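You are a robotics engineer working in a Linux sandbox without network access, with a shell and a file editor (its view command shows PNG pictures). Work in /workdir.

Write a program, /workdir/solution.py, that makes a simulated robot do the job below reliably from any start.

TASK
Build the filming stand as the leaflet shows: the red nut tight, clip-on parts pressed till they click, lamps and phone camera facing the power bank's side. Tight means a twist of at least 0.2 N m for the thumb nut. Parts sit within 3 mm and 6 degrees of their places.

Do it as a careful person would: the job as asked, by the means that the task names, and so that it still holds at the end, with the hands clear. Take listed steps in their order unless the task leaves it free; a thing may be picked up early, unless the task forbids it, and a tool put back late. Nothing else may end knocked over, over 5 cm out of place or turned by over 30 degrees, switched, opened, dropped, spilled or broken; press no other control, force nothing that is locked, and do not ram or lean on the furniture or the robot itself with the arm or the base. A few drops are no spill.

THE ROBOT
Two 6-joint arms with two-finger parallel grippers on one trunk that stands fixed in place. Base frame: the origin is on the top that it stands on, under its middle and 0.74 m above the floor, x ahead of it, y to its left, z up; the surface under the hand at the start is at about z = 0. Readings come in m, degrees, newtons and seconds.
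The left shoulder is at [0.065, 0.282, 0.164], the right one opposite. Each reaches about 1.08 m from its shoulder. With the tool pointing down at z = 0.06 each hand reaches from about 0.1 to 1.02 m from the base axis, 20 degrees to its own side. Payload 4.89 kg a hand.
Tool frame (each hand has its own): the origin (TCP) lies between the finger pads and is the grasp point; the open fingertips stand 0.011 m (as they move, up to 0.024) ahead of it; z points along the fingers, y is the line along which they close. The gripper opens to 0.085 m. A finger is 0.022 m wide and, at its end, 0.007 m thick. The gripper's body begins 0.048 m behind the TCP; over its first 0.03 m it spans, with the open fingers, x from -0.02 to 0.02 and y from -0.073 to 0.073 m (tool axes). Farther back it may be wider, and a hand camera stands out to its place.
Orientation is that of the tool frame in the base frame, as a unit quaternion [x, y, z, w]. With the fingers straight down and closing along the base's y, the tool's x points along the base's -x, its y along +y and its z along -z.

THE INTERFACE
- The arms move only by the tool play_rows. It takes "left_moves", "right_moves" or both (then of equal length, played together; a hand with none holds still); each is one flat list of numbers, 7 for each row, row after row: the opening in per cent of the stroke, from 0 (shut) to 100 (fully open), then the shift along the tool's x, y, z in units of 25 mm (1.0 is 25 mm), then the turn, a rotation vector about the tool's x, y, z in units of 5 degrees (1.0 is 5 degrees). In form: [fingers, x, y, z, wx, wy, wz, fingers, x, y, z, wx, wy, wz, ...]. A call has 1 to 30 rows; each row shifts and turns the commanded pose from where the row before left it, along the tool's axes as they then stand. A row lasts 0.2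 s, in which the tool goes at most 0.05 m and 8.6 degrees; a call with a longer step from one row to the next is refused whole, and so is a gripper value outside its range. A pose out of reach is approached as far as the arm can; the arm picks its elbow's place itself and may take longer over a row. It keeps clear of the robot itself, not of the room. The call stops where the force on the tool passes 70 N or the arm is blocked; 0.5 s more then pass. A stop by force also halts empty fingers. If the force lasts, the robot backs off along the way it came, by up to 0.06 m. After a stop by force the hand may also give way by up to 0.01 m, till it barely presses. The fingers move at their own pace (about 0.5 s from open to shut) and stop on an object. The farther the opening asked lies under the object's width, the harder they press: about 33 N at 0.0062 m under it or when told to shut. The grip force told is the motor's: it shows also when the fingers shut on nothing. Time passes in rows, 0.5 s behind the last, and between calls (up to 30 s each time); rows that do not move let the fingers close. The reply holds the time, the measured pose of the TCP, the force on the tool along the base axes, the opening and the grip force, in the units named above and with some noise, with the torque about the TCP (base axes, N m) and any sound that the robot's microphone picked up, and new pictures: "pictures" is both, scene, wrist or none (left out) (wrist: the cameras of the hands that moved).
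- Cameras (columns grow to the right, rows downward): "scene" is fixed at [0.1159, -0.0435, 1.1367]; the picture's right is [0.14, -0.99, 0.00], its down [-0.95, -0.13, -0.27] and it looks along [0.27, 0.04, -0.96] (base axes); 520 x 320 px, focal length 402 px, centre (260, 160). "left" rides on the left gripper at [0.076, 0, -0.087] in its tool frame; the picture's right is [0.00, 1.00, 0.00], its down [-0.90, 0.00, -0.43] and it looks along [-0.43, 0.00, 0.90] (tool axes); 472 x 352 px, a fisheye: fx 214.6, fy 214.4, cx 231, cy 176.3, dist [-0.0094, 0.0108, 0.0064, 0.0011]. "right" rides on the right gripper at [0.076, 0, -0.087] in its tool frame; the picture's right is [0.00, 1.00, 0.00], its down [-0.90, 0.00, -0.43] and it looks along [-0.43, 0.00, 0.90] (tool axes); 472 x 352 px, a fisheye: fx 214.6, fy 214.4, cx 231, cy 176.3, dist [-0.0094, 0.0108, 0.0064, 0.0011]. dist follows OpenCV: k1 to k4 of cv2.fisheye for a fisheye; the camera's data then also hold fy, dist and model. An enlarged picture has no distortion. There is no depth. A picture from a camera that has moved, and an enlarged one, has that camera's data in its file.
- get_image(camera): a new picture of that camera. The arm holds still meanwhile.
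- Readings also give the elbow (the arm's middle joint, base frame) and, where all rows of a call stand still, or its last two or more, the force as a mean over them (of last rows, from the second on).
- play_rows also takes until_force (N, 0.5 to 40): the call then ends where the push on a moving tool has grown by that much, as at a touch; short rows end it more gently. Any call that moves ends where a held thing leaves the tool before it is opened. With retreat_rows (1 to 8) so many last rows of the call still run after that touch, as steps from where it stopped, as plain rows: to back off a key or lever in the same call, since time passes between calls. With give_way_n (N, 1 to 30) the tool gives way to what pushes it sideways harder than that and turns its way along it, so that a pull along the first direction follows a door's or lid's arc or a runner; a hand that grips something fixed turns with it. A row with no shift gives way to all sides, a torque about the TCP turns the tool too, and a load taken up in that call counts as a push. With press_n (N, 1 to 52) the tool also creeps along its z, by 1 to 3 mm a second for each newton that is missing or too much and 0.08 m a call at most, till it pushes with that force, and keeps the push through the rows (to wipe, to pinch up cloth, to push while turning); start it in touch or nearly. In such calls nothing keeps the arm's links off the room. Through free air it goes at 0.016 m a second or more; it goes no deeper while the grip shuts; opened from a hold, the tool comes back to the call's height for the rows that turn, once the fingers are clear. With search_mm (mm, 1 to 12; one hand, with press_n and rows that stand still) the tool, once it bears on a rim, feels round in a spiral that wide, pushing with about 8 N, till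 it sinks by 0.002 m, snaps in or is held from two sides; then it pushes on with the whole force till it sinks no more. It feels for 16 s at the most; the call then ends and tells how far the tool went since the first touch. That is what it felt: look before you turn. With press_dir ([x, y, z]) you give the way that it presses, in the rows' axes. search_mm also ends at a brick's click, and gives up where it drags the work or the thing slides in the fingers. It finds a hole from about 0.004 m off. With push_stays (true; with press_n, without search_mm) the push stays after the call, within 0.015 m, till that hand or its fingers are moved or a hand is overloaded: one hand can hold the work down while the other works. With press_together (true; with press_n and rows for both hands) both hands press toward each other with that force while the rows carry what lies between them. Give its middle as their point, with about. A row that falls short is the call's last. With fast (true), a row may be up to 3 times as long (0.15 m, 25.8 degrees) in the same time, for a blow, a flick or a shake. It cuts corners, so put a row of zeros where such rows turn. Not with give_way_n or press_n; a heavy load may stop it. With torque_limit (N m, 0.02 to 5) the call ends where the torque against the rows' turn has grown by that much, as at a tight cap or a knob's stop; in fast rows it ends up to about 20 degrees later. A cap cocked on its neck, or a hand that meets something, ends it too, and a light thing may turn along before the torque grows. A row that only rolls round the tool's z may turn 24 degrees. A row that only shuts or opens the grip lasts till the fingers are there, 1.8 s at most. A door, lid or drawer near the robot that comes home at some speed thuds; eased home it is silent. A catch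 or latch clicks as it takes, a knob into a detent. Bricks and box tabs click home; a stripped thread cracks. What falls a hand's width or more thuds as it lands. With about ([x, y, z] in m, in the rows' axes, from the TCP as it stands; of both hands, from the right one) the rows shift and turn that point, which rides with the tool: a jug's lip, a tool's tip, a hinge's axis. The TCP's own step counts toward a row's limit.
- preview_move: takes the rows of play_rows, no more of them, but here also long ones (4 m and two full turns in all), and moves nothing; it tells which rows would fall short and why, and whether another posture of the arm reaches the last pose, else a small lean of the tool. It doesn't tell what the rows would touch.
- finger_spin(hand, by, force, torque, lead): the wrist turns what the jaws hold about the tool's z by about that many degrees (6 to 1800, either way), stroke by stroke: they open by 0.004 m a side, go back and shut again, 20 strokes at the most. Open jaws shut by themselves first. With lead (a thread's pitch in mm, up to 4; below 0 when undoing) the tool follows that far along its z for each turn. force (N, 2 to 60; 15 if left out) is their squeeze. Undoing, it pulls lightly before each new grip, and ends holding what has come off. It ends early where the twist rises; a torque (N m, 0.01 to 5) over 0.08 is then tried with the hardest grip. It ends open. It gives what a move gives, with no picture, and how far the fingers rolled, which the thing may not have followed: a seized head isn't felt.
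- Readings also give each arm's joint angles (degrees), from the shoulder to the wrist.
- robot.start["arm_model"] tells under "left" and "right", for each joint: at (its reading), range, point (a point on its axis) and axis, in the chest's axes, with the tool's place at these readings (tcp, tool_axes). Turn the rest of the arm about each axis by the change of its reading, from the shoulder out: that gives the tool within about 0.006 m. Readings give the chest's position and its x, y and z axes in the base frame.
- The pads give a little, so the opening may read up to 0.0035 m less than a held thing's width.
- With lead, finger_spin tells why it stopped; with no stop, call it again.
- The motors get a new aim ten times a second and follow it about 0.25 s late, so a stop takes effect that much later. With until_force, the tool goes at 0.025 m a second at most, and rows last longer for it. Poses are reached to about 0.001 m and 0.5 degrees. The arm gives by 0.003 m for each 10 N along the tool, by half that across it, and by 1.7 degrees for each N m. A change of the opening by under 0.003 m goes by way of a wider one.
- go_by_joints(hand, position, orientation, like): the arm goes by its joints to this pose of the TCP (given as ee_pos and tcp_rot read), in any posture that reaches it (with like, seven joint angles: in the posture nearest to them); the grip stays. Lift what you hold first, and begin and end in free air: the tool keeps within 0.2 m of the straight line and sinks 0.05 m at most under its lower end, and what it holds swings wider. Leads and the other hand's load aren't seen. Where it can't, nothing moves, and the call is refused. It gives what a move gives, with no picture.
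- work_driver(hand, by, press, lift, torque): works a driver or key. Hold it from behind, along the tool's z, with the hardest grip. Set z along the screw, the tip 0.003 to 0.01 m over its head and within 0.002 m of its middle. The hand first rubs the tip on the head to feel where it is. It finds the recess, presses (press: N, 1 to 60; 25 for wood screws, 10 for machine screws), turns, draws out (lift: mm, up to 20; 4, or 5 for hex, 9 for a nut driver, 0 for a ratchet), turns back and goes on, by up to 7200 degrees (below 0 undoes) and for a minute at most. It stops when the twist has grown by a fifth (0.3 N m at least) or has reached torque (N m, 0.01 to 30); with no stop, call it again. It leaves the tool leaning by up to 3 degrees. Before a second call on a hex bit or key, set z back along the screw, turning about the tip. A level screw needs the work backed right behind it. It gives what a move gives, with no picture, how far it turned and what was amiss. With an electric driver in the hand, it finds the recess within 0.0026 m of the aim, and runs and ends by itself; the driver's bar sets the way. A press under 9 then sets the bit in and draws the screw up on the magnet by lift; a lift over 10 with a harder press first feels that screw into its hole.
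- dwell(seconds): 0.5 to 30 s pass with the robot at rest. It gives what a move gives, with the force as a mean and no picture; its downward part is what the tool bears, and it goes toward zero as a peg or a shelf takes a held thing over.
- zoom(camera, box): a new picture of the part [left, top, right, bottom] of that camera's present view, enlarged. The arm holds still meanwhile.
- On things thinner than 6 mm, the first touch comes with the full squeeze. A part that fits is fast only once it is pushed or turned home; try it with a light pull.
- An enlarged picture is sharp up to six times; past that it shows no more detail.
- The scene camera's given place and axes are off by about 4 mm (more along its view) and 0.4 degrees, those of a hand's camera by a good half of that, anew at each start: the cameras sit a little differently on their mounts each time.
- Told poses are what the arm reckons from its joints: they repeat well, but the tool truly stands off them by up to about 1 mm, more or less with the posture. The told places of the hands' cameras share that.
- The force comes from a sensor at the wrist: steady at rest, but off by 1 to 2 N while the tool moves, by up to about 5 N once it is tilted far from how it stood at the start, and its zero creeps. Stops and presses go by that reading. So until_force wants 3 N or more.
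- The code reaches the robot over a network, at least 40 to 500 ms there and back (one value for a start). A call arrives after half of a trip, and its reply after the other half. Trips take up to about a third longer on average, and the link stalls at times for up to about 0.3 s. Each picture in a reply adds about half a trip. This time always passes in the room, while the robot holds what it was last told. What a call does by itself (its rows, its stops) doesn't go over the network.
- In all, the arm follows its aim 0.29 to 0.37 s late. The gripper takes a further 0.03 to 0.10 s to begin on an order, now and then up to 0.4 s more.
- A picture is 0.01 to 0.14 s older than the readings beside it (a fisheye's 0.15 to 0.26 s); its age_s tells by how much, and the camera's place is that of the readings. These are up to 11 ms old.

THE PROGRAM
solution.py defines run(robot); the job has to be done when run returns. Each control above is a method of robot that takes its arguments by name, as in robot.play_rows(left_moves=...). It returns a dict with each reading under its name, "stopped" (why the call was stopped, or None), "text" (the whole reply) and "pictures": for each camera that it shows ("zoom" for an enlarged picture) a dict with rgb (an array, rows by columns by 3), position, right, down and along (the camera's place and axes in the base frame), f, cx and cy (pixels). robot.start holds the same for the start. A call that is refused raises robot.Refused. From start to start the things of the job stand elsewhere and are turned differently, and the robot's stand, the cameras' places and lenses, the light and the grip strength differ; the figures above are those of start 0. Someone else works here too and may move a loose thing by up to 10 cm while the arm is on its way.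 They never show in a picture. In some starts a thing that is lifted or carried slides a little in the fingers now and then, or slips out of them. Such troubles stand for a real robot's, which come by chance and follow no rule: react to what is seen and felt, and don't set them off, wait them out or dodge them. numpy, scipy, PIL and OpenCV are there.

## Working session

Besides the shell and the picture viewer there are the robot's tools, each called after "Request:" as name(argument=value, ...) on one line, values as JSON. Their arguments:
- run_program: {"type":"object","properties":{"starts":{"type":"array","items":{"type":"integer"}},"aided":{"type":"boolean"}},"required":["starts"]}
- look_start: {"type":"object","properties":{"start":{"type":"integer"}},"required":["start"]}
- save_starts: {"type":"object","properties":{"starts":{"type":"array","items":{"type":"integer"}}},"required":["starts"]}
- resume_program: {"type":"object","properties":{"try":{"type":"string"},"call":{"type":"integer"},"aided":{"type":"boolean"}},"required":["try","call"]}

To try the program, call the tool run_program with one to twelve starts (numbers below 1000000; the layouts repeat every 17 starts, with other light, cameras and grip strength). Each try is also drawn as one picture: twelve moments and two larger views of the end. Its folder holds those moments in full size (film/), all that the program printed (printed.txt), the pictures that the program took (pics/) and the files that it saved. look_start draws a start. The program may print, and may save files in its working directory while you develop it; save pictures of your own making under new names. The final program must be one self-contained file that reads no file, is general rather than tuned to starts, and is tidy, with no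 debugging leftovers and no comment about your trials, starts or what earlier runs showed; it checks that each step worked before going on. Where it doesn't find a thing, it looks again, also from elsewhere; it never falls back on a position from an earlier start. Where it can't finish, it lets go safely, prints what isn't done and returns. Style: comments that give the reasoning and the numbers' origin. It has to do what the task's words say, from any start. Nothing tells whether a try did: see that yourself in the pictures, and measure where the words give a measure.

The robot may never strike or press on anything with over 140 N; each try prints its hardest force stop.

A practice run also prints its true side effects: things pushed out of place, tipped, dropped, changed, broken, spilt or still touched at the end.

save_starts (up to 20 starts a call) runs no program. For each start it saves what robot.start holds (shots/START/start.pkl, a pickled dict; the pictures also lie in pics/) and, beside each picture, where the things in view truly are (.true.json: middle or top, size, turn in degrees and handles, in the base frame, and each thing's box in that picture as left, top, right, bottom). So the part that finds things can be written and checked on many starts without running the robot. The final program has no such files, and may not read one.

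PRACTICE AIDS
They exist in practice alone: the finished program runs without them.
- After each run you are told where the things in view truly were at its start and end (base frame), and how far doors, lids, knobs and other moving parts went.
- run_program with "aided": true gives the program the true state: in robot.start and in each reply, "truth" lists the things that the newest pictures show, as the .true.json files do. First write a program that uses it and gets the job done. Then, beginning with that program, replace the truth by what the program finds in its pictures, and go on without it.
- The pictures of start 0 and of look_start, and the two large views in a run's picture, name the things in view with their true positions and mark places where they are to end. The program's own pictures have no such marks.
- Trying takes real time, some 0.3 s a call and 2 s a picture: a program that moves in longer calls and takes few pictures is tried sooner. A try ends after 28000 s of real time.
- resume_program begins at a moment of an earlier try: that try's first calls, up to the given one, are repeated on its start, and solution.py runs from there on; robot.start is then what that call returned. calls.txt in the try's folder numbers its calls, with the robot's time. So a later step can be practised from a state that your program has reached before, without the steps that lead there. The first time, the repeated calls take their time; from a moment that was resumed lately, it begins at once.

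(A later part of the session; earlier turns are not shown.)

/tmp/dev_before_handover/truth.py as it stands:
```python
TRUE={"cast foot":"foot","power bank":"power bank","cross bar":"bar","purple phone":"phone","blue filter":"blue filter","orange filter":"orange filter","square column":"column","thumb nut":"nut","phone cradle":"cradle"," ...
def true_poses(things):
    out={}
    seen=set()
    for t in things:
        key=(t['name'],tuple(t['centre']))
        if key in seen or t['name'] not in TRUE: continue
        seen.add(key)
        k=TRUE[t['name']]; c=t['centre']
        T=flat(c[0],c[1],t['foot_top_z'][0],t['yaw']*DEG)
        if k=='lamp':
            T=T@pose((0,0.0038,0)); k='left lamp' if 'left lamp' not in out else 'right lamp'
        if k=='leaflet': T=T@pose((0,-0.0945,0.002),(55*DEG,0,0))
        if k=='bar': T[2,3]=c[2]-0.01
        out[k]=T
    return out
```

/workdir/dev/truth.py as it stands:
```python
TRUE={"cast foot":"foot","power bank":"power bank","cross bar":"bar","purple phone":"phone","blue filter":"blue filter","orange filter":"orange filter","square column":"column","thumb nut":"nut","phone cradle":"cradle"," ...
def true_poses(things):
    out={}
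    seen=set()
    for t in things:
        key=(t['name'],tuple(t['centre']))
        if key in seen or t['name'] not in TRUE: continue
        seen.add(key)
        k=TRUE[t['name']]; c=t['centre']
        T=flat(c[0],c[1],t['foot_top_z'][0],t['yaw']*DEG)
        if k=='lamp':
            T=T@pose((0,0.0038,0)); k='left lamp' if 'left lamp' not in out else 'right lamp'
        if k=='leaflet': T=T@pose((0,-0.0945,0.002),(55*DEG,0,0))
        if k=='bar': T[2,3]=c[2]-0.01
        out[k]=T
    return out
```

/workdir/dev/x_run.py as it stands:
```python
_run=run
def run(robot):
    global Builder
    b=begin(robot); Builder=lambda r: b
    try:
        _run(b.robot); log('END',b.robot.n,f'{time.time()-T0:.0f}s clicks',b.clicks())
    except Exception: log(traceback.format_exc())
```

```bash
cd /workdir; ls dev runs | head -c 3000; cat dev/build.sh; wc -l dev/p*.py dev/q*.py solution.py; cat dev/spy.py dev/x_run.py dev/truth.py | head -c 9000
```

```text
dev:
build.sh
data.py
dbg.py
det.py
det1.py
det2.py
drops.py
ed.py
explib.py
fake.py
flow.py
grid.py
layouts.pkl
lib.py
lv.py
measure.py
mkdata.py
old_find.py
old_view.py
oldlib.py
p1_geom.py
p2_shape.py
p3_view.py
p4_kin.py
p5_parts.py
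p6_arm.py
p7_eyes.py
p8_find.py
p9_scout.py
previews.pkl
q1_plan.py
q2_build.py
recover.py
rect.py
sets
spy.py
state.py
truth.py
x_basic.py
x_col.py
x_drop.py
x_hands.py
x_mech.py
x_pads.py
x_pop.py
x_run.py
x_survey.py
x_truthspot.py
z_run.py

runs:
002_start0
003_start0
004_start0
005_start3
006_start0
007_start7
008_start7
009_start12
010_start29
011_start17
011_start18
011_start19
011_start20
011_start21
011_start22
011_start23
011_start24
011_start25
012_start17
012_start18
012_start19
012_start20
012_start21
012_start22
012_start23
012_start24
012_start25
013_start26
013_start27
013_start28
013_start29
013_start30
013_start31
013_start32
013_start33
014_start1
015_start1
016_start1
017_start1
018_start1
019_start1
020_start1
021_start1
021_start11
021_start4
022_start11
022_start12
022_start2
022_start4
022_start5
022_start8
023_start34
023_start36
023_start38
023_start39
023_start42
023_start43
023_start45
023_start46
023_start48
023_start50
024_start51
024_start52
024_start53
024_start54
024_start55
024_start56
024_start57
024_start58
024_start59
024_start60
025_start61
025_start62
025_start63
025_start64
025_start65
025_start66
025_start67
025_start68
025_start69
025_start70
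025_start71
025_start73
026_start0
#!/bin/bash
# build.sh [extra.py]: lib.py = parts; solution.py = parts + extra
cd /workdir; cat dev/p[0-9]_*.py dev/q[0-9]_*.py > dev/lib.py; cat dev/lib.py "$@" > solution.py
   103 dev/p1_geom.py
   174 dev/p2_shape.py
   308 dev/p3_view.py
    77 dev/p4_kin.py
   141 dev/p5_parts.py
   410 dev/p6_arm.py
    75 dev/p7_eyes.py
   233 dev/p8_find.py
   197 dev/p9_scout.py
   245 dev/q1_plan.py
   462 dev/q2_build.py
  2577 solution.py
  5002 total
# ---------------- development only ----------------
import pickle, time, traceback
LOG=open('log.txt','w'); REC=open('rec.pkl','wb'); T0=time.time(); VERBOSE=[False]; LIMIT=[3600,2600]
def log(*a):
    LOG.write(' '.join(map(str,a))+'\n'); LOG.flush()
def rec(**k): pickle.dump(k,REC); REC.flush()
def r1(v,k=1): return np.round(np.asarray(v,float),k).tolist()
def things_of(t): return sum([v if isinstance(v,list) else v['things'] for v in t.values()],[]) if isinstance(t,dict) else t
class Spy:
    def __init__(s,robot):
        s.r=robot; s.start=robot.start; s.Refused=robot.Refused; s.n=0; s.last_truth=[]; s.note(robot.start); s.keys=set(robot.start)
        rec(kind='start',start={k:v for k,v in robot.start.items()})
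    def note(s,reply):
        if reply.get('truth'): s.last_truth=things_of(reply['truth'])
    def __getattr__(s,name):
        f=getattr(s.r,name)
        def call(**k):
            if time.time()-T0>LIMIT[0] or s.n>LIMIT[1]: raise TimeoutError(f'{time.time()-T0:.0f}s {s.n} calls')
            r=f(**k); s.n+=1; s.note(r)
            o={a:(r1(b,2) if isinstance(b,(list,tuple,np.ndarray,float)) else b) for a,b in k.items() if not a.endswith('moves')}
            new={k for k in set(r)-s.keys if not any(w in k for w in ('times','row','fall short','joints allow','mean','heard','taken'))}; s.keys|=new
            if new: log('   new keys',{a:str(r[a])[:80] for a in new if a!='truth'})
            heard=[str(r['heard'])] if r.get('heard') else []
            if name=='preview_move':
                h='left' if 'left_moves' in k else 'right'; short=r.get(h+' hand would fall short'); rec(kind='preview',n=s.n,hand=h,rows=k[h+'_moves'],short=short,arms={q:dict(T=a.aim,q=a.q,w=a.opening) for q,a in BUILDER[0].room.arms.items()})
                if short: log(f'   #{s.n} preview {h[0]}',str(short).split('(')[-1][:70])
            if name in('play_rows','dwell'):
                h='left' if 'left_moves' in k else 'right'
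                rec(kind='move',n=s.n,hand=h,opts=o,t=r['t'],pos=r[h+'_ee_pos'],rot=r[h+'_tcp_rot'],F=r.get(h+'_mean force',r[h+'_wrist_force']),M=r[h+'_torque'],w=r[h+'_opening'],stopped=r['stopped'],heard=r.get('heard'),rows=k.get(h+'_moves'))
                if r['stopped'] or heard or 'search_mm' in k or VERBOSE[0]:
                    log(f"   #{s.n} t{r['t']:.0f} {h[0]} {o or ''} p{r1(np.array(r[h+'_ee_pos'])/MM)} F{r1(r.get(h+'_mean force',r[h+'_wrist_force']))} M{r1(r[h+'_torque'],2)} w{r[h+'_opening']/MM:.1f}",(r['stopped'] or '').replace('the force on the tool changed by as much as was asked','touch').replace(f' ({h} hand)','').split('; the commanded')[0],[x[:200] for x in heard] or '')
                if 'search_mm' in k: log('      ',[l[:300] for l in r['text'].split('\n') if not l.startswith(('left','right','truth','chest','t:'))][:6])
            elif heard: log(f'   #{s.n} {name} heard',heard)
            return r
        return call
def diff(A,B,axes=None):
    """B relative to A: shift mm, turn deg, in the axes"""
    R=(A if axes is None else axes)[:3,:3]
    return f"{r1(R.T@(B[:3,3]-A[:3,3])/MM)} {r1(R.T@A[:3,:3]@turn_of(inv(A)@B)/DEG)}"
def scene_state(room): return dict(T={n:t.T for n,t in room.things.items()},missing={n:t.missing for n,t in room.things.items()},host={n:t.host and t.host.name for n,t in room.things.items()})
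_take=Eyes.take
def take(self,camera,window):
    v=_take(self,camera,window); v.n=self.robot.n
    rec(kind='view',n=v.n,T=v.T,f=v.f,centre=v.centre,camera=camera,truth=self.robot.last_truth,arms={h:{q:w for q,w in a.reply.items() if q.startswith(h)} for h,a in self.room.arms.items()})
    return v
Eyes.take=take
_fit=Scout.fit; _count=itertools.count()
def fit(self,thing,views,axes=None,searched=3,**spans):
    before=thing.T; fit=_fit(self,thing,views,axes,searched,**spans); k=next(_count)
    log(f"  look{k} {thing.name}{' held' if axes is not None else '+' if thing.shape is not self.room.things[thing.name].shape else ''}: {diff(before,fit.T,axes)} score {fit.score:.2f} sup {fit.support:.2f} seen {fit.seen:.2f} f{views[-1].f:.0f}")
    rec(kind='fit',k=k,views=[v.n for v in views],mounts=dict(self.eyes.mounts),name=thing.name,whole=thing is not self.room.things[thing.name],before=before,after=fit.T,spans=spans,axes=axes,searched=searched,**scene_state(self.room))
    return fit
Scout.fit=fit
TRUE={'cast foot':'foot','power bank':'power bank','cross bar':'bar','purple phone':'phone','blue filter':'blue filter','orange filter':'orange filter','square column':'column','thumb nut':'nut','phone cradle':'cradle','video lamp':'lamp','microphone':'microphone','foam windshield':'windshield','leaflet':'leaflet','slotted block':'block','bar rest':'bar rest'}
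def brief(ts,kind): return [(t['centre'],t['yaw'],'tilt',t.get('tilt'),t['foot_top_z']) for t in ts if TRUE.get(t['name'])==kind]
_spot=Scout.spot
def spot(self,thing,views,area,fallen=False):
    state=scene_state(self.room); merit=[]
    global locate; _locate=locate
    def l2(*a,**k): r=_locate(*a,**k); merit.append(r[:2]); return r
    locate=l2
    try: ok=_spot(self,thing,views,area,fallen)
    finally: locate=_locate
    rec(kind='spot',views=[v.n for v in views],mounts=dict(self.eyes.mounts),name=thing.name,area=area,fallen=fallen,ok=ok,after=thing.T,**state)
    msg=f"  spot {thing.name} {r1(merit,2)} {len(views)}v {ok} {r1(thing.centre,3) if ok else ''} yaw {yaw_of(thing.T)/DEG if ok else 0:.0f} lean {lean_of(thing.T)/DEG if ok else 0:.0f}"
    truth=self.room.robot.r.start.get('truth')
    if len(views)>10 and truth and 'true_poses' in globals():
        tr=true_poses(things_of(truth)); W=[tr[n] for n in tr if n==thing.name or (thing.kind=='lamp' and 'lamp' in n)]
        if W:
            if thing.kind=='lamp' and not ok:
                W=[max(W,key=lambda W:min([1]+[np.linalg.norm(W[:3,3]-t.T[:3,3]) for t in self.room.things.values() if t.kind=='lamp' and not t.missing]))]
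            W=min(W,key=lambda W:np.linalg.norm(W[:3,3]-thing.T[:3,3])) if ok else W[0]
            sym=360/{'bar rest':2}.get(thing.kind,TURNS.get(thing.kind,1))
            d=np.linalg.norm(apply(W,thing.shape.centre)-thing.centre)/MM if ok else 999
            a=0 if not ok or thing.shape.round.all() else ((yaw_of(thing.T)-yaw_of(W))/DEG+sym/2)%sym-sym/2
            if d>4 and thing.kind!='leaflet' or abs(a)>4 or d>15:
                log(msg,f'*** WRONG {d:.0f} mm {a:.0f} deg')
                if globals().get('SUBST') and thing.kind not in('bar',): self.room.shift(thing,W); ok=True
            return ok
    log(msg,'truth',brief(self.room.robot.last_truth,thing.kind)); return ok
Scout.spot=spot
def traced(cls,name,before=None,after=None):
    f=getattr(cls,name)
    def g(self,*a,**k):
        if before: before(self,*a,**k)
        r=f(self,*a,**k)
        if after: after(self,r,*a,**k)
        return r
    setattr(cls,name,g)
traced(Builder,'grasp',after=lambda b,r,arm,th,grip: log(f'  picked {th.name} {arm.hand} tilt {np.arccos(np.clip(-grip.G[2,2],-1,1))/DEG:.0f}/{np.arccos(np.clip(-arm.T[2,2],-1,1))/DEG:.0f} {"firm" if grip.firm else "pinch"} #{b.robot.n} w{arm.width/MM:.1f} F{r1(arm.force)}'))
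traced(Builder,'put_down',after=lambda b,r,*a: log('  put down',r,b.robot.n))
traced(Builder,'hand_over',before=lambda b,*a: log('  hand over...',b.robot.n),after=lambda b,r,*a: log('  handed',r,b.robot.n))
traced(Builder,'shove',before=lambda b,*a: log('  shove',b.robot.n))
traced(Builder,'press',before=lambda b,th,*a: log('  press',th.name,b.robot.n))
traced(Builder,'screw_down',after=lambda b,r,*a: log(f'  twist {r:.2f}',b.robot.n))
traced(Builder,'mount',before=lambda b,th: (log('==',th.name,'call',b.robot.n,f'{time.time()-T0:.0f}s clicks',b.clicks()),save_state(b,th.name.replace(' ',''))))
_insert=Builder.insert
def insert(self,arm,home,*a):
    try: return _insert(self,arm,home,*a)
    finally: log(f'  inserted: off {diff(home,arm.T,np.eye(4))}')
Builder.insert=insert
BUILDER=[]
import builtins
def print(*a):
    log('!!',*a); builtins.print(*a)
    if BUILDER and 'truth' in BUILDER[0].robot.r.start:
        b=BUILDER[0]; b.robot.get_image(camera='scene'); save_state(b,f'trouble{b.robot.n}')
        for t in b.things.values():
            if t.missing: log('   truth',t.name,brief(b.robot.last_truth,t.kind),'noted',None if t.T is None else r1(t.centre,3))
def save_state(b,name):
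    room=b.room
    pickle.dump(dict(scene_state(room),mounts=b.scout.eyes.mounts,call=b.robot.n,sounds={h:a.sounds for h,a in room.arms.items()},
        start={k:v for k,v in b.robot.start.items() if k!='pictures'}|{'pictures':{c:dict(p,rgb=np.zeros_like(p['rgb'])) for c,p in b.robot.start['pictures'].items()}},
        arms={h:(a.order,a.load and a.load.name,a.hold,a.width,a.tries,a.trail) for h,a in room.arms.items()}),open(f'state_{name}.pkl','wb'))
def begin(robot):
    """a Builder, restored from STATE if this is a resumed try"""
    robot=Spy(robot)
    if 'STATE' not in globals():
        BUILDER.append(Builder(robot)); return BUILDER[0]
    import
```

```bash
cd /workdir; cat dev/x_run.py; tail -n 22 dev/spy.py; dev/build.sh dev/truth.py dev/spy.py dev/x_run.py; python3 -m py_compile solution.py && echo ok
```

```text
_run=run
def run(robot):
    global Builder
    b=begin(robot); Builder=lambda r: b
    try:
        _run(b.robot); log('END',b.robot.n,f'{time.time()-T0:.0f}s clicks',b.clicks())
    except Exception: log(traceback.format_exc())
        b=BUILDER[0]; b.robot.get_image(camera='scene'); save_state(b,f'trouble{b.robot.n}')
        for t in b.things.values():
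            if t.missing: log('   truth',t.name,brief(b.robot.last_truth,t.kind),'noted',None if t.T is None else r1(t.centre,3))
def save_state(b,name):
    room=b.room
    pickle.dump(dict(scene_state(room),mounts=b.scout.eyes.mounts,call=b.robot.n,sounds={h:a.sounds for h,a in room.arms.items()},
        start={k:v for k,v in b.robot.start.items() if k!='pictures'}|{'pictures':{c:dict(p,rgb=np.zeros_like(p['rgb'])) for c,p in b.robot.start['pictures'].items()}},
        arms={h:(a.order,a.load and a.load.name,a.hold,a.width,a.tries,a.trail) for h,a in room.arms.items()}),open(f'state_{name}.pkl','wb'))
def begin(robot):
    """a Builder, restored from STATE if this is a resumed try"""
    robot=Spy(robot)
    if 'STATE' not in globals():
        BUILDER.append(Builder(robot)); return BUILDER[0]
    import base64,zlib
    st=pickle.loads(zlib.decompress(base64.b64decode(STATE))); robot.start=st['start']; robot.n=st['call']; rec(kind='start',start=st['start'])
    b=Builder(robot); room=b.room; room.least_swing={}; BUILDER.append(b)
    now=robot.dwell(seconds=0.5)
    for k,t in room.things.items(): t.T=st['T'][k]; t.host=room.things.get(st['host'][k]); t.missing=st['missing'][k]
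    for h,a in room.arms.items():
        a.order,load,a.hold,a.width,a.tries,a.trail=(*st['arms'][h],2,[])[:6]; a.load=room.things.get(load); a.read(now); a.aim=a.T; a.sounds=st['sounds'][h]
    b.scout.eyes.mounts.update(st['mounts']); b.scout.survey=lambda: None
    return b
ok
```

```bash
cd /workdir; cat dev/q2_build.py
```

```text
# ----------------------------------------------------------------------------
# Building the stand
# ----------------------------------------------------------------------------

ABOVE = 0.025    # a part is brought this far over its seat's rim for the last look
PITCH = 0.00125  # the stud's thread is M8; six turns take the nut down by 7.6 mm
TIGHT = 0.25     # N m: a quarter more than asked, and just under what the pads can hold
TRIES = 12
# The sockets' 1 mm chamfers catch a part within 1.4 mm; these shifts (mm) cover all up to 4 mm.
PECKS = [(0, 0), (0, 1.2), (0, -1.2), (1.8, 0), (-1.8, 0), (1.5, 2.2), (-1.5, -2.2), (1.5, -2.2), (-1.5, 2.2),
         (3.4, 0.6), (-3.4, -0.6), (0, 3.4), (0, -3.4)]


class Builder:
    def __init__(self, robot):
        self.robot, self.room = robot, Room(robot)
        self.scout, self.things = Scout(self.room), self.room.things
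        self.faults = []  # what could not be done as asked

    def seat(self, thing):
        """Where a part belongs; its host need not be in place yet."""
        step = STEPS[thing.name]
        host = self.things[step.host]
        return (host.T if host.host or host.name == "foot" else self.seat(host)) @ pose(step.place)

    def clicks(self):
        """How many catches are shut, by what was heard: each snaps shut and pops open."""
        sounds = sum((arm.sounds for arm in self.room.arms.values()), [])
        return sounds.count("snap") - sounds.count("pop")

    # ---- Taking a part, changing the grip on it and putting it down

    def to_seat(self, thing):
        lift = STEPS[thing.name].depth + ABOVE
        return lambda arm, G, width: berths(self.room, arm, thing, self.seat(thing), G, width, lift)

    def direct(self, thing, source, most=np.inf):
        """Plans from a pose to the part's seat, with grips that cost no more than
        the most. The wrist can only spin a nut that it holds upright."""
        choices = [grip for grip in grips(thing.kind) if grip.cost <= (0 if thing.kind == "nut" else most)]
        return plans(self.room, thing, source, choices, self.to_seat(thing))

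    def spots(self, thing, rest=np.eye(4)):
        bar = self.things["bar"]
        return free_spots(self.room, thing, apply(self.seat(bar), bar.skin), rest)

    def handovers(self, arm, thing, G, width, any_grip):
        """Ways to pass a part on to a grip with which the other hand can mount it, or else to any."""
        def serves(grip):
            return any_grip or self.to_seat(thing)(self.room.other(arm), grip.G, grip.width)

        return relays(self.room, arm, thing, G, width, serves)

    def ways(self, thing, direct):
        """Plans to pick a part up: to take it straight to its seat, to stand it
        on the open table first, or to pass it on to the other hand."""
        def to_table(arm, G, width):
            return next(filter(None, (berths(self.room, arm, thing, spot, G, width, LIFT) for spot in spots)), [])

        def to_hand(arm, G, width, any_grip):
            found = itertools.islice(self.handovers(arm, thing, G, width, any_grip), 1)
            return [(0, T, arm.linkage.joints(T @ G)) for _, T, _ in found]

        yield from itertools.islice(self.direct(thing, thing.T, 5), 8 * direct)
        choices, spots = grips(thing.kind) + pinches(thing), [] if thing.kind in THIN else self.spots(thing)[:72:3]
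        yield from itertools.islice(plans(self.room, thing, thing.T, choices, to_table), 12)
        yield from itertools.islice(self.direct(thing, thing.T), 12 * direct)
        for any_grip in (False, True):
            yield from itertools.islice(plans(self.room, thing, thing.T, choices, functools.partial(to_hand, any_grip=any_grip)), 6)

    def take(self, thing, direct=True):
        """Pick a part up, and return the arm that holds it."""
        tried = []
        for arm, grip, A, B in self.ways(thing, direct):
            # Where there was no way, there is none close by either.
            if any(one is arm and (np.array(apart(T, A @ grip.G)) < (0.004, 5 * DEG)).all() for one, T in tried):
                continue
            tried.append((arm, A @ grip.G))
            arm.set_fingers(opened(grip.width))
            self.room.make_way(arm, [backed(S @ grip.G, d) for S in (A, B) for d in (0, STAND_OFF)], 2 * ARM_GAP)
            try:
                self.room.travel(arm, backed(A @ grip.G, STAND_OFF), then=[A @ grip.G])
            except NoWay:
                continue
            thing.T = A
            thing.missing = not self.scout.confirm(arm, thing)
            if thing.missing:
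                raise Trouble(f"the {thing.name} is no longer where it was")
            if access(self.room, arm, thing, thing.T, grip.G, grip.width, LIFT) < 0:
                raise Trouble(f"the {thing.name} stands otherwise than was planned for")
            self.grasp(arm, thing, grip)
            arm.go([raised(arm.aim, LIFT)], step=0.005)
            return arm
        self.shove(thing)
        raise Trouble(f"the {thing.name} had to be pushed to where a hand can get at it")

    def shove(self, thing):
        for arm, start, shift in itertools.islice(shoves(self.room, thing), 8):
            arm.set_fingers(0)
            try:
                self.room.travel(arm, backed(start, STAND_OFF), then=[start, moved(start, shift)])
            except NoWay:
                continue
            if not arm.follow([start], until_force=5) or apart(arm.T, start)[0] < 0.002:
                arm.follow([moved(arm.aim, shift)], step=0.005, until_force=10)
            thing.T, thing.missing = moved(thing.T, arm.T[:3, 3] - start[:3, 3]), True
            arm.go([backed(arm.T, 0.04)], step=0.01)
            return
        raise Hopeless(f"no hand can get at the {thing.name}")

    def grasp(self, arm, thing, grip):
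        """Go from the stand-off to the part and grip it."""
        at = thing.T @ grip.G
        arm.home_in(backed(at, 0.04), (0, 0, 0), 0.6 * MM)
        if arm.follow([arm.aim @ inv(arm.T) @ at], until_force=5) and apart(arm.T, at)[0] > 1.5 * MM:
            arm.go([backed(arm.T, STAND_OFF)])
            thing.missing = True
            raise Trouble(f"the fingers met something on the way to the {thing.name}")
        arm.set_fingers(0)
        arm.come_to_rest()
        width = arm.opening
        if abs(width - grip.width) > min(0.002, grip.width / 2):
            self.let_go(arm, grip.width)
            thing.missing = True
            raise Trouble(f"the fingers closed to {width / MM:.0f} mm at the {thing.name}")
        # The pads have centred the part and squared it up.
        off = apply(inv(arm.T), at[:3, 3]) * (1, 0, 1)
        arm.load, arm.hold, arm.width, arm.tries = thing, pose(off) @ inv(grip.G), width, 2 * grip.firm

    @staticmethod
    def let_go(arm, width, back=STAND_OFF):
        arm.load = None
        arm.set_fingers(opened(width))
        arm.go([backed(arm.aim, back)], step=0.015)

    def reachable(self, arm, goal, lift):
        """The poses like the goal to which the hand can bring its load, the easiest first."""
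        found = berths(self.room, arm, arm.load, goal, inv(arm.hold), arm.width, lift)
        found.sort(key=lambda berth: berth[0] + np.abs(berth[2] - arm.q).max())
        return (S for _, S, _ in found if roomy(self.room, arm, S @ inv(arm.hold), arm.width))

    def put_down(self, arm, rest=np.eye(4)):
        """Set the held part on the open table as in the rest pose, if possible where
        a plain grip leads on to its seat. False if there is no way."""
        thing, spots = arm.load, self.spots(arm.load, rest)[:72:3]
        goals = [(spot, S) for spot in spots for S in itertools.islice(self.reachable(arm, spot, LIFT), 1)]
        handy = (goal for goal in goals if any(True for _ in self.direct(thing, goal[0], 1)))
        for spot, S in itertools.islice(itertools.chain(handy, goals), 6):
            try:
                self.room.travel(arm, raised(S @ inv(arm.hold), LIFT), then=[S @ inv(arm.hold)])
            except NoWay:
                continue
            self.scout.look_in_hand(arm)
            arm.go([raised(S @ inv(arm.hold), 0.008)], step=0.01, until_force=5)
            arm.push(0.02, 3.5)
            self.let_go(arm, arm.width)
            thing.T = moved(spot, (thing.centre - apply(spot, thing.shape.centre)) * (1, 1, 0))
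            return True
        return False

    def lay_down(self, arm):
        """Set the held part down on whichever face comes lowest with the fingers pointing down."""
        rest = laid_level(arm.load, tool_down((0, 0, -1)) @ arm.hold)
        return self.put_down(arm, moved(rest, -apply(rest, arm.load.shape.centre) * (1, 1, 0)))

    def hand_over(self, arm):
        """Pass the held part on to the other hand; False if there is no way."""
        thing, other = arm.load, self.room.other(arm)
        self.scout.look_in_hand(arm)
        ways = [itertools.islice(self.handovers(arm, thing, inv(arm.hold), arm.width, any_grip), 6) for any_grip in (False, True)]
        for grip, T, S in itertools.chain(*ways):
            other.set_fingers(opened(grip.width))
            try:
                self.room.travel(arm, T @ inv(arm.hold))
                self.room.travel(other, backed(S @ grip.G, WELL_BACK))
            except NoWay:
                continue
            if not other.reaches([backed(S @ grip.G, d) for d in (STAND_OFF, 0)]):
                continue
            self.scout.look_in_hand(arm)
            arm.hold = arm.hold @ inv(T) @ S
            thing.T = arm.T @ arm.hold
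            other.go([backed(thing.T @ grip.G, STAND_OFF)], step=0.015)
            # The two arms' reckonings differ by up to 2 mm; the taker's own view settles that.
            fit = self.scout.fit(thing, self.scout.look(other, thing, thing.centre), other.T, x=0.003, y=0.003, z=0.001)
            thing.T = fit.T if fit.support >= SHARP else thing.T
            try:
                self.grasp(other, thing, grip)
            except Trouble:
                other.go([backed(other.aim, WELL_BACK - STAND_OFF)], step=0.015)
                thing.missing = False
                arm.come_to_rest()
                raise
            self.let_go(arm, arm.width, WELL_BACK)
            other.come_to_rest()
            return True
        return False

    def regrip(self, arm):
        """Give up a grip that is no good for mounting, for a better one if possible."""
        thing = arm.load
        if not (thing.kind not in THIN and self.put_down(arm) or self.hand_over(arm) or self.lay_down(arm)):
            raise Hopeless(f"there is no room to put the {thing.name} down")

    # ---- Mounting a part

    def vantages(self, arm, over):
        """Poses beside the one over the seat from which the camera sees the seat past
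        the held part, and from which the hand can slide across."""
        room, thing, things = self.room, arm.load, self.room.standing()
        host, _, depth, _ = STEPS[thing.name]
        seat = apply(self.seat(thing), [(0, 0, depth * k) for k in (0.5, 1)])
        across = unit(over[:3, 1] * (1, 1, 0))
        away = unit(np.cross(across, (0, 0, 1)))
        for back, side in ((25, 0), (0, 40), (0, -40), (45, 0), (25, 55), (25, -55), (0, 20), (0, -20), (0, 0)):
            T = moved(over, (back * away + side * across) * MM)
            in_view = [(thing.shape, T @ arm.hold), (gripper(round(arm.width / MM))[0], T)] + room.standing(self.things[host])
            eye = apply(T, self.scout.eyes.in_tool[arm.hand][:3, 3])
            if (abs(side) + back < 25 or not hidden(eye, seat, in_view, 0.002).any()) and all(
                    room.gap(arm, room.posture(arm, between(T, over, s)), things) > 0.003 for s in (0, 0.5)):
                yield T

    def offer(self, arm, turn):
        """Bring the held part just over its seat, by a close look at both.
        Returns the tool's pose at which the part is home."""
        thing = arm.load
        host, depth = self.things[STEPS[thing.name].host], STEPS[thing.name].depth

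        def home():
            return self.seat(thing) @ turn @ inv(arm.hold)

        looks = 0
        for T in itertools.islice(self.vantages(arm, raised(home(), depth + ABOVE)), 4):
            try:
                self.room.travel(arm, T, then=[raised(home(), depth), home()])
            except NoWay:
                continue
            looks += 1
            if self.scout.look_in_hand(arm) and self.scout.confirm(arm, host, apply(self.seat(thing), (0, 0, 0.7 * depth))):
                arm.go([raised(home(), depth + ABOVE)], step=0.01, settle=1)
                arm.home_in(raised(home(), depth + 0.005), arm.hold[:3, 3], 0.3 * MM)
                return home()
        if not looks:
            raise NoWay(f"there is no clear way to the place of the {thing.name}")
        self.things["foot"].missing = True
        raise Trouble(f"the {thing.name} and its place can't be made out")

    def sink(self, arm, home, due):
        """Let the hand down towards this height till so many catches are shut or it bears
        firmly, and ease off. Returns the height that was left.

        A sideways push of a few newtons on the bar springs the column's catch, so the hand
        gives way to it between steps, by a little less than the arm's own 0.15 mm a newton."""
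        arm.follow([arm.aim], settle=2)
        rest, touch = arm.force, 1.0
        for _ in range(60):
            left, felt = arm.T[2, 3] - home, arm.force - rest
            # The catches take 3 to 8 N.
            if self.clicks() >= due or felt[2] > (16 if left < 0.004 and due < np.inf else 7) or left < -0.007:
                break
            aside = moved(arm.aim, felt * (1, 1, 0) * 0.12 * MM * (np.hypot(*felt[:2]) > 1))
            if felt[2] > 2.5 or left < 0.003 or abs(left - touch) < 0.0015:
                arm.follow([raised(aside, -0.5 * MM)], settle=3)
            elif arm.follow([raised(aside, -min(0.007, left - 0.002))], step=0.5 * MM, settle=3, until_force=3.5):
                touch = arm.T[2, 3] - home
                arm.follow([arm.aim], settle=2)
        arm.follow([raised(arm.aim, 0.25 * MM * max(felt[2] - 1, 0))])
        return left

    def insert(self, arm, home):
        """Lower the part into its seat, and press it till it clicks if it clips on.
        Where it lands on the rim it is lifted and tried a little to the side."""
        thing, step, over = arm.load, STEPS[arm.load.name], arm.aim
        due = self.clicks() + 1 if step.clips else np.inf
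        # Home is nearer than half way to the lowest ledge, that of the power bank's pocket or the
        # column's boss. The nut sinks by 2.4 mm onto the stud's tip; from there it has to be turned.
        near = {"nut": step.depth - 1.2 * MM, "power bank": 0.0035, "bar": 0.0035}.get(thing.name, step.depth / 3)
        for x, y in PECKS:
            arm.follow([moved(over, thing.T[:3, :3] @ (x, y, 0) * MM)])
            left = self.sink(arm, home[2, 3], due)
            if left < near:
                return
            arm.go([raised(arm.aim, over[2, 3] - arm.aim[2, 3])], step=0.003)
        arm.go([raised(over, ABOVE)], step=0.005)
        raise Trouble(f"the {thing.name} stopped {left / MM:.0f} mm short of its seat")

    def press(self, thing, due):
        """Push a mounted part home with the shut fingertips, on top of whatever sits on it."""
        room, found = self.room, []
        points = room.whole(thing).points
        top = (*thing.T[:2, 3], points[np.hypot(*(points - thing.T[:3, 3])[:, :2].T) < 0.008, 2].max())
        for arm, yaw, tilt in itertools.product(room.arms.values(), range(0, 360, 30), (0, 20, -20)):
            at = tool_down(top, yaw * DEG, tilt * DEG) @ pose((-0.011 * np.sign(tilt), 0, -fingertip(0)))
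            postures = [Posture(arm, raised(at, h), 0) for h in (0.004, 0.012, 0.05)]
            gaps = [room.gap(arm, posture, room.standing()) for posture in postures]
            if min(gaps) > 0.002:
                effort = np.abs(postures[0].q - arm.q).max() + abs(tilt) / 10 - min(gaps[1:]) / MM
                found.append((effort, arm, at))
        for _, arm, at in sorted(found, key=lambda way: way[0])[:12]:
            arm.set_fingers(0)
            if self.scout.visit(arm, raised(at, 0.05)):
                arm.go([raised(at, 0.012)], step=0.005, until_force=5)
                self.sink(arm, at[2, 3], due)
                arm.go([raised(arm.aim, 0.05)], step=0.01)
                return

    def secure(self, suspects):
        """If a catch has not been heard to shut, or has sprung, press these parts in turn."""
        due = sum(step.clips for name, step in STEPS.items() if self.things[name].host)
        for thing in suspects:
            if self.clicks() < due and thing.host and STEPS[thing.name].clips:
                self.press(thing, self.clicks() + 1)
        return self.clicks() >= due

    def screw_down(self, arm, home):
        """Run the nut down in strokes of the wrist and tighten it. Returns the twist that it took."""
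        arm.load, start, turns, twist = None, arm.T[:3, 3], 0.0, 0.0
        # Opened by more than 2.5 mm a side, the fingers' corners would catch the cradle's rail.
        opening = 0.032

        def leeway():
            return np.array(arm.reply[arm.hand + " joints allow a turn about the tool's z of"]) * DEG

        def grip_anew(back):
            """Returns the sensor's zero, as read with the fingers open."""
            # The commanded pose drifts by about 1 mm a stroke; the nut's place follows from the turns.
            arm.set_fingers(opening)
            arm.roll(back, 23 * DEG)
            place = (*start[:2], max(start[2] - turns * PITCH, home[2, 3]))
            arm.follow([moved(arm.aim, place - arm.T[:3, 3])], settle=2)
            zero = arm.twist
            arm.set_fingers(0)
            return zero

        def tighten():
            zero, most = grip_anew(min(leeway().max() - 80 * DEG, -DEG)), 0.0
            for k in range(30):
                arm.roll(2 * DEG, 2 * DEG)
                most = max(most, arm.twist - zero)
                if most > TIGHT or k > 8 and most < 0.05:  # the latter: the nut still runs free
                    break
            return most

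        while turns < 14 and twist < 0.21:
            before = arm.q[5]
            stopped = arm.roll(leeway().max() - 10 * DEG, 14 * DEG, PITCH, torque_limit=0.08)
            turns += max(abs(arm.q[5] - before) / (2 * np.pi), 0.2 * bool(stopped and turns > 6))
            twist = tighten() if stopped else 0.0
            if twist < 0.21:
                grip_anew(leeway().min() + 10 * DEG)
        # The twist turns the column by its play of 2 degrees and out of its catch in the foot.
        arm.roll(-2.5 * DEG, 2.5 * DEG)
        arm.push(0.006, 7)
        arm.set_fingers(opening)
        return twist

    def install(self, arm):
        """Mount the held part; False if it can't be done with this grip."""
        thing = arm.load
        host, _, depth, _ = STEPS[thing.name]
        off_axis = np.hypot(*arm.hold[:2, 3]) > MM or abs(arm.hold[2, 2]) < np.cos(5 * DEG)
        if not arm.tries or thing.kind == "nut" and off_axis:
            return False
        arm.tries -= 1
        for S in itertools.islice(self.reachable(arm, self.seat(thing), depth + ABOVE), 3):
            try:
                home = self.offer(arm, inv(self.seat(thing)) @ S)
                break
            except NoWay:
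                continue
        else:
            return False
        self.insert(arm, home)
        twist = TIGHT
        if thing.kind == "nut":
            self.room.make_way(arm, [home @ flat(0, 0, 0, a) for a in np.arange(0, 360, 30) * DEG])
            twist = self.screw_down(arm, home)
        self.let_go(arm, arm.width)
        thing.T, thing.host = self.seat(thing), self.things[host]
        self.secure([self.things["column"], thing])
        if not self.scout.shows_in_place(arm, thing):
            thing.host, thing.missing = None, True
            raise Trouble(f"the {thing.name} isn't seen in its place")
        if twist < 0.21:
            self.faults.append(f"the nut took a twist of {twist:.2f} N m only")
        return True

    def holder(self):
        return next((arm for arm in self.room.arms.values() if arm.load), None)

    def persist(self, thing, action):
        """Try an action on a part till it returns True, looking anew for what went missing."""
        for _ in range(TRIES):
            try:
                for other in (self.things["foot"], thing):
                    if other.missing:
                        self.scout.find(other)
                if action():
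                    return
            except Hopeless:
                raise
            except Trouble as trouble:
                print(f"Trying again: {trouble}.")
        raise Trouble(f"{TRIES} tries at the {thing.name} failed")

    def mount(self, thing):
        def action():
            arm = self.holder() or self.take(thing)
            return self.install(arm) or self.regrip(arm)

        self.persist(thing, action)

    def move_aside(self, thing):
        def action():
            arm = self.holder() or self.take(thing, direct=False)
            return self.put_down(arm) or self.lay_down(arm)

        self.persist(thing, action)

    def hemmed_in(self):
        """The loose parts that the stand, once it has grown, would leave no fair grip on."""
        loose = [self.things[name] for name in STEPS if not self.things[name].host]
        places, seats, found = [t.T for t in loose], [self.seat(t) for t in loose], []
        for thing, seat in zip(loose, seats):
            near = shape_gap(thing.shape, thing.T, self.things["bar"].points * (1, 1, 0), within=0.15) < 0.15
            if near and self.things["bar"] in loose[:loose.index(thing)] and not any(True for _ in self.direct(thing, thing.T, 2)):
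                found.append(thing)
            thing.T = seat
        for thing, place in zip(loose, places):
            thing.T = place
        return [thing for thing in found if thing.kind not in THIN]

    def build(self):
        self.scout.survey()
        for name in STEPS:
            if name == "bar":
                for thing in self.hemmed_in():
                    self.move_aside(thing)
            if not self.things[name].host:
                self.mount(self.things[name])
        if not self.secure([self.things[name] for name in STEPS]):
            self.faults.append("not every catch was heard to shut")

    def stand_clear(self):
        """Set down whatever is still held, and take both hands away."""
        for arm in self.room.arms.values():
            if arm.load and not (arm.load.kind not in THIN and self.put_down(arm) or self.lay_down(arm)):
                arm.push(0.4, 3.5)
                self.let_go(arm, arm.width)
        for arm in self.room.arms.values():
            self.room.park(arm)


def run(robot):
    builder = Builder(robot)
    for task in (builder.build, builder.stand_clear):
        try:
            task()
        except (Trouble, robot.Refused) as trouble:
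            builder.faults.append(str(trouble))
    left = [f"the {name} isn't mounted" for name in STEPS if not builder.things[name].host]
    print("Not done: " + "; ".join(builder.faults + left) + "." if builder.faults or left else "The stand is built.")
```

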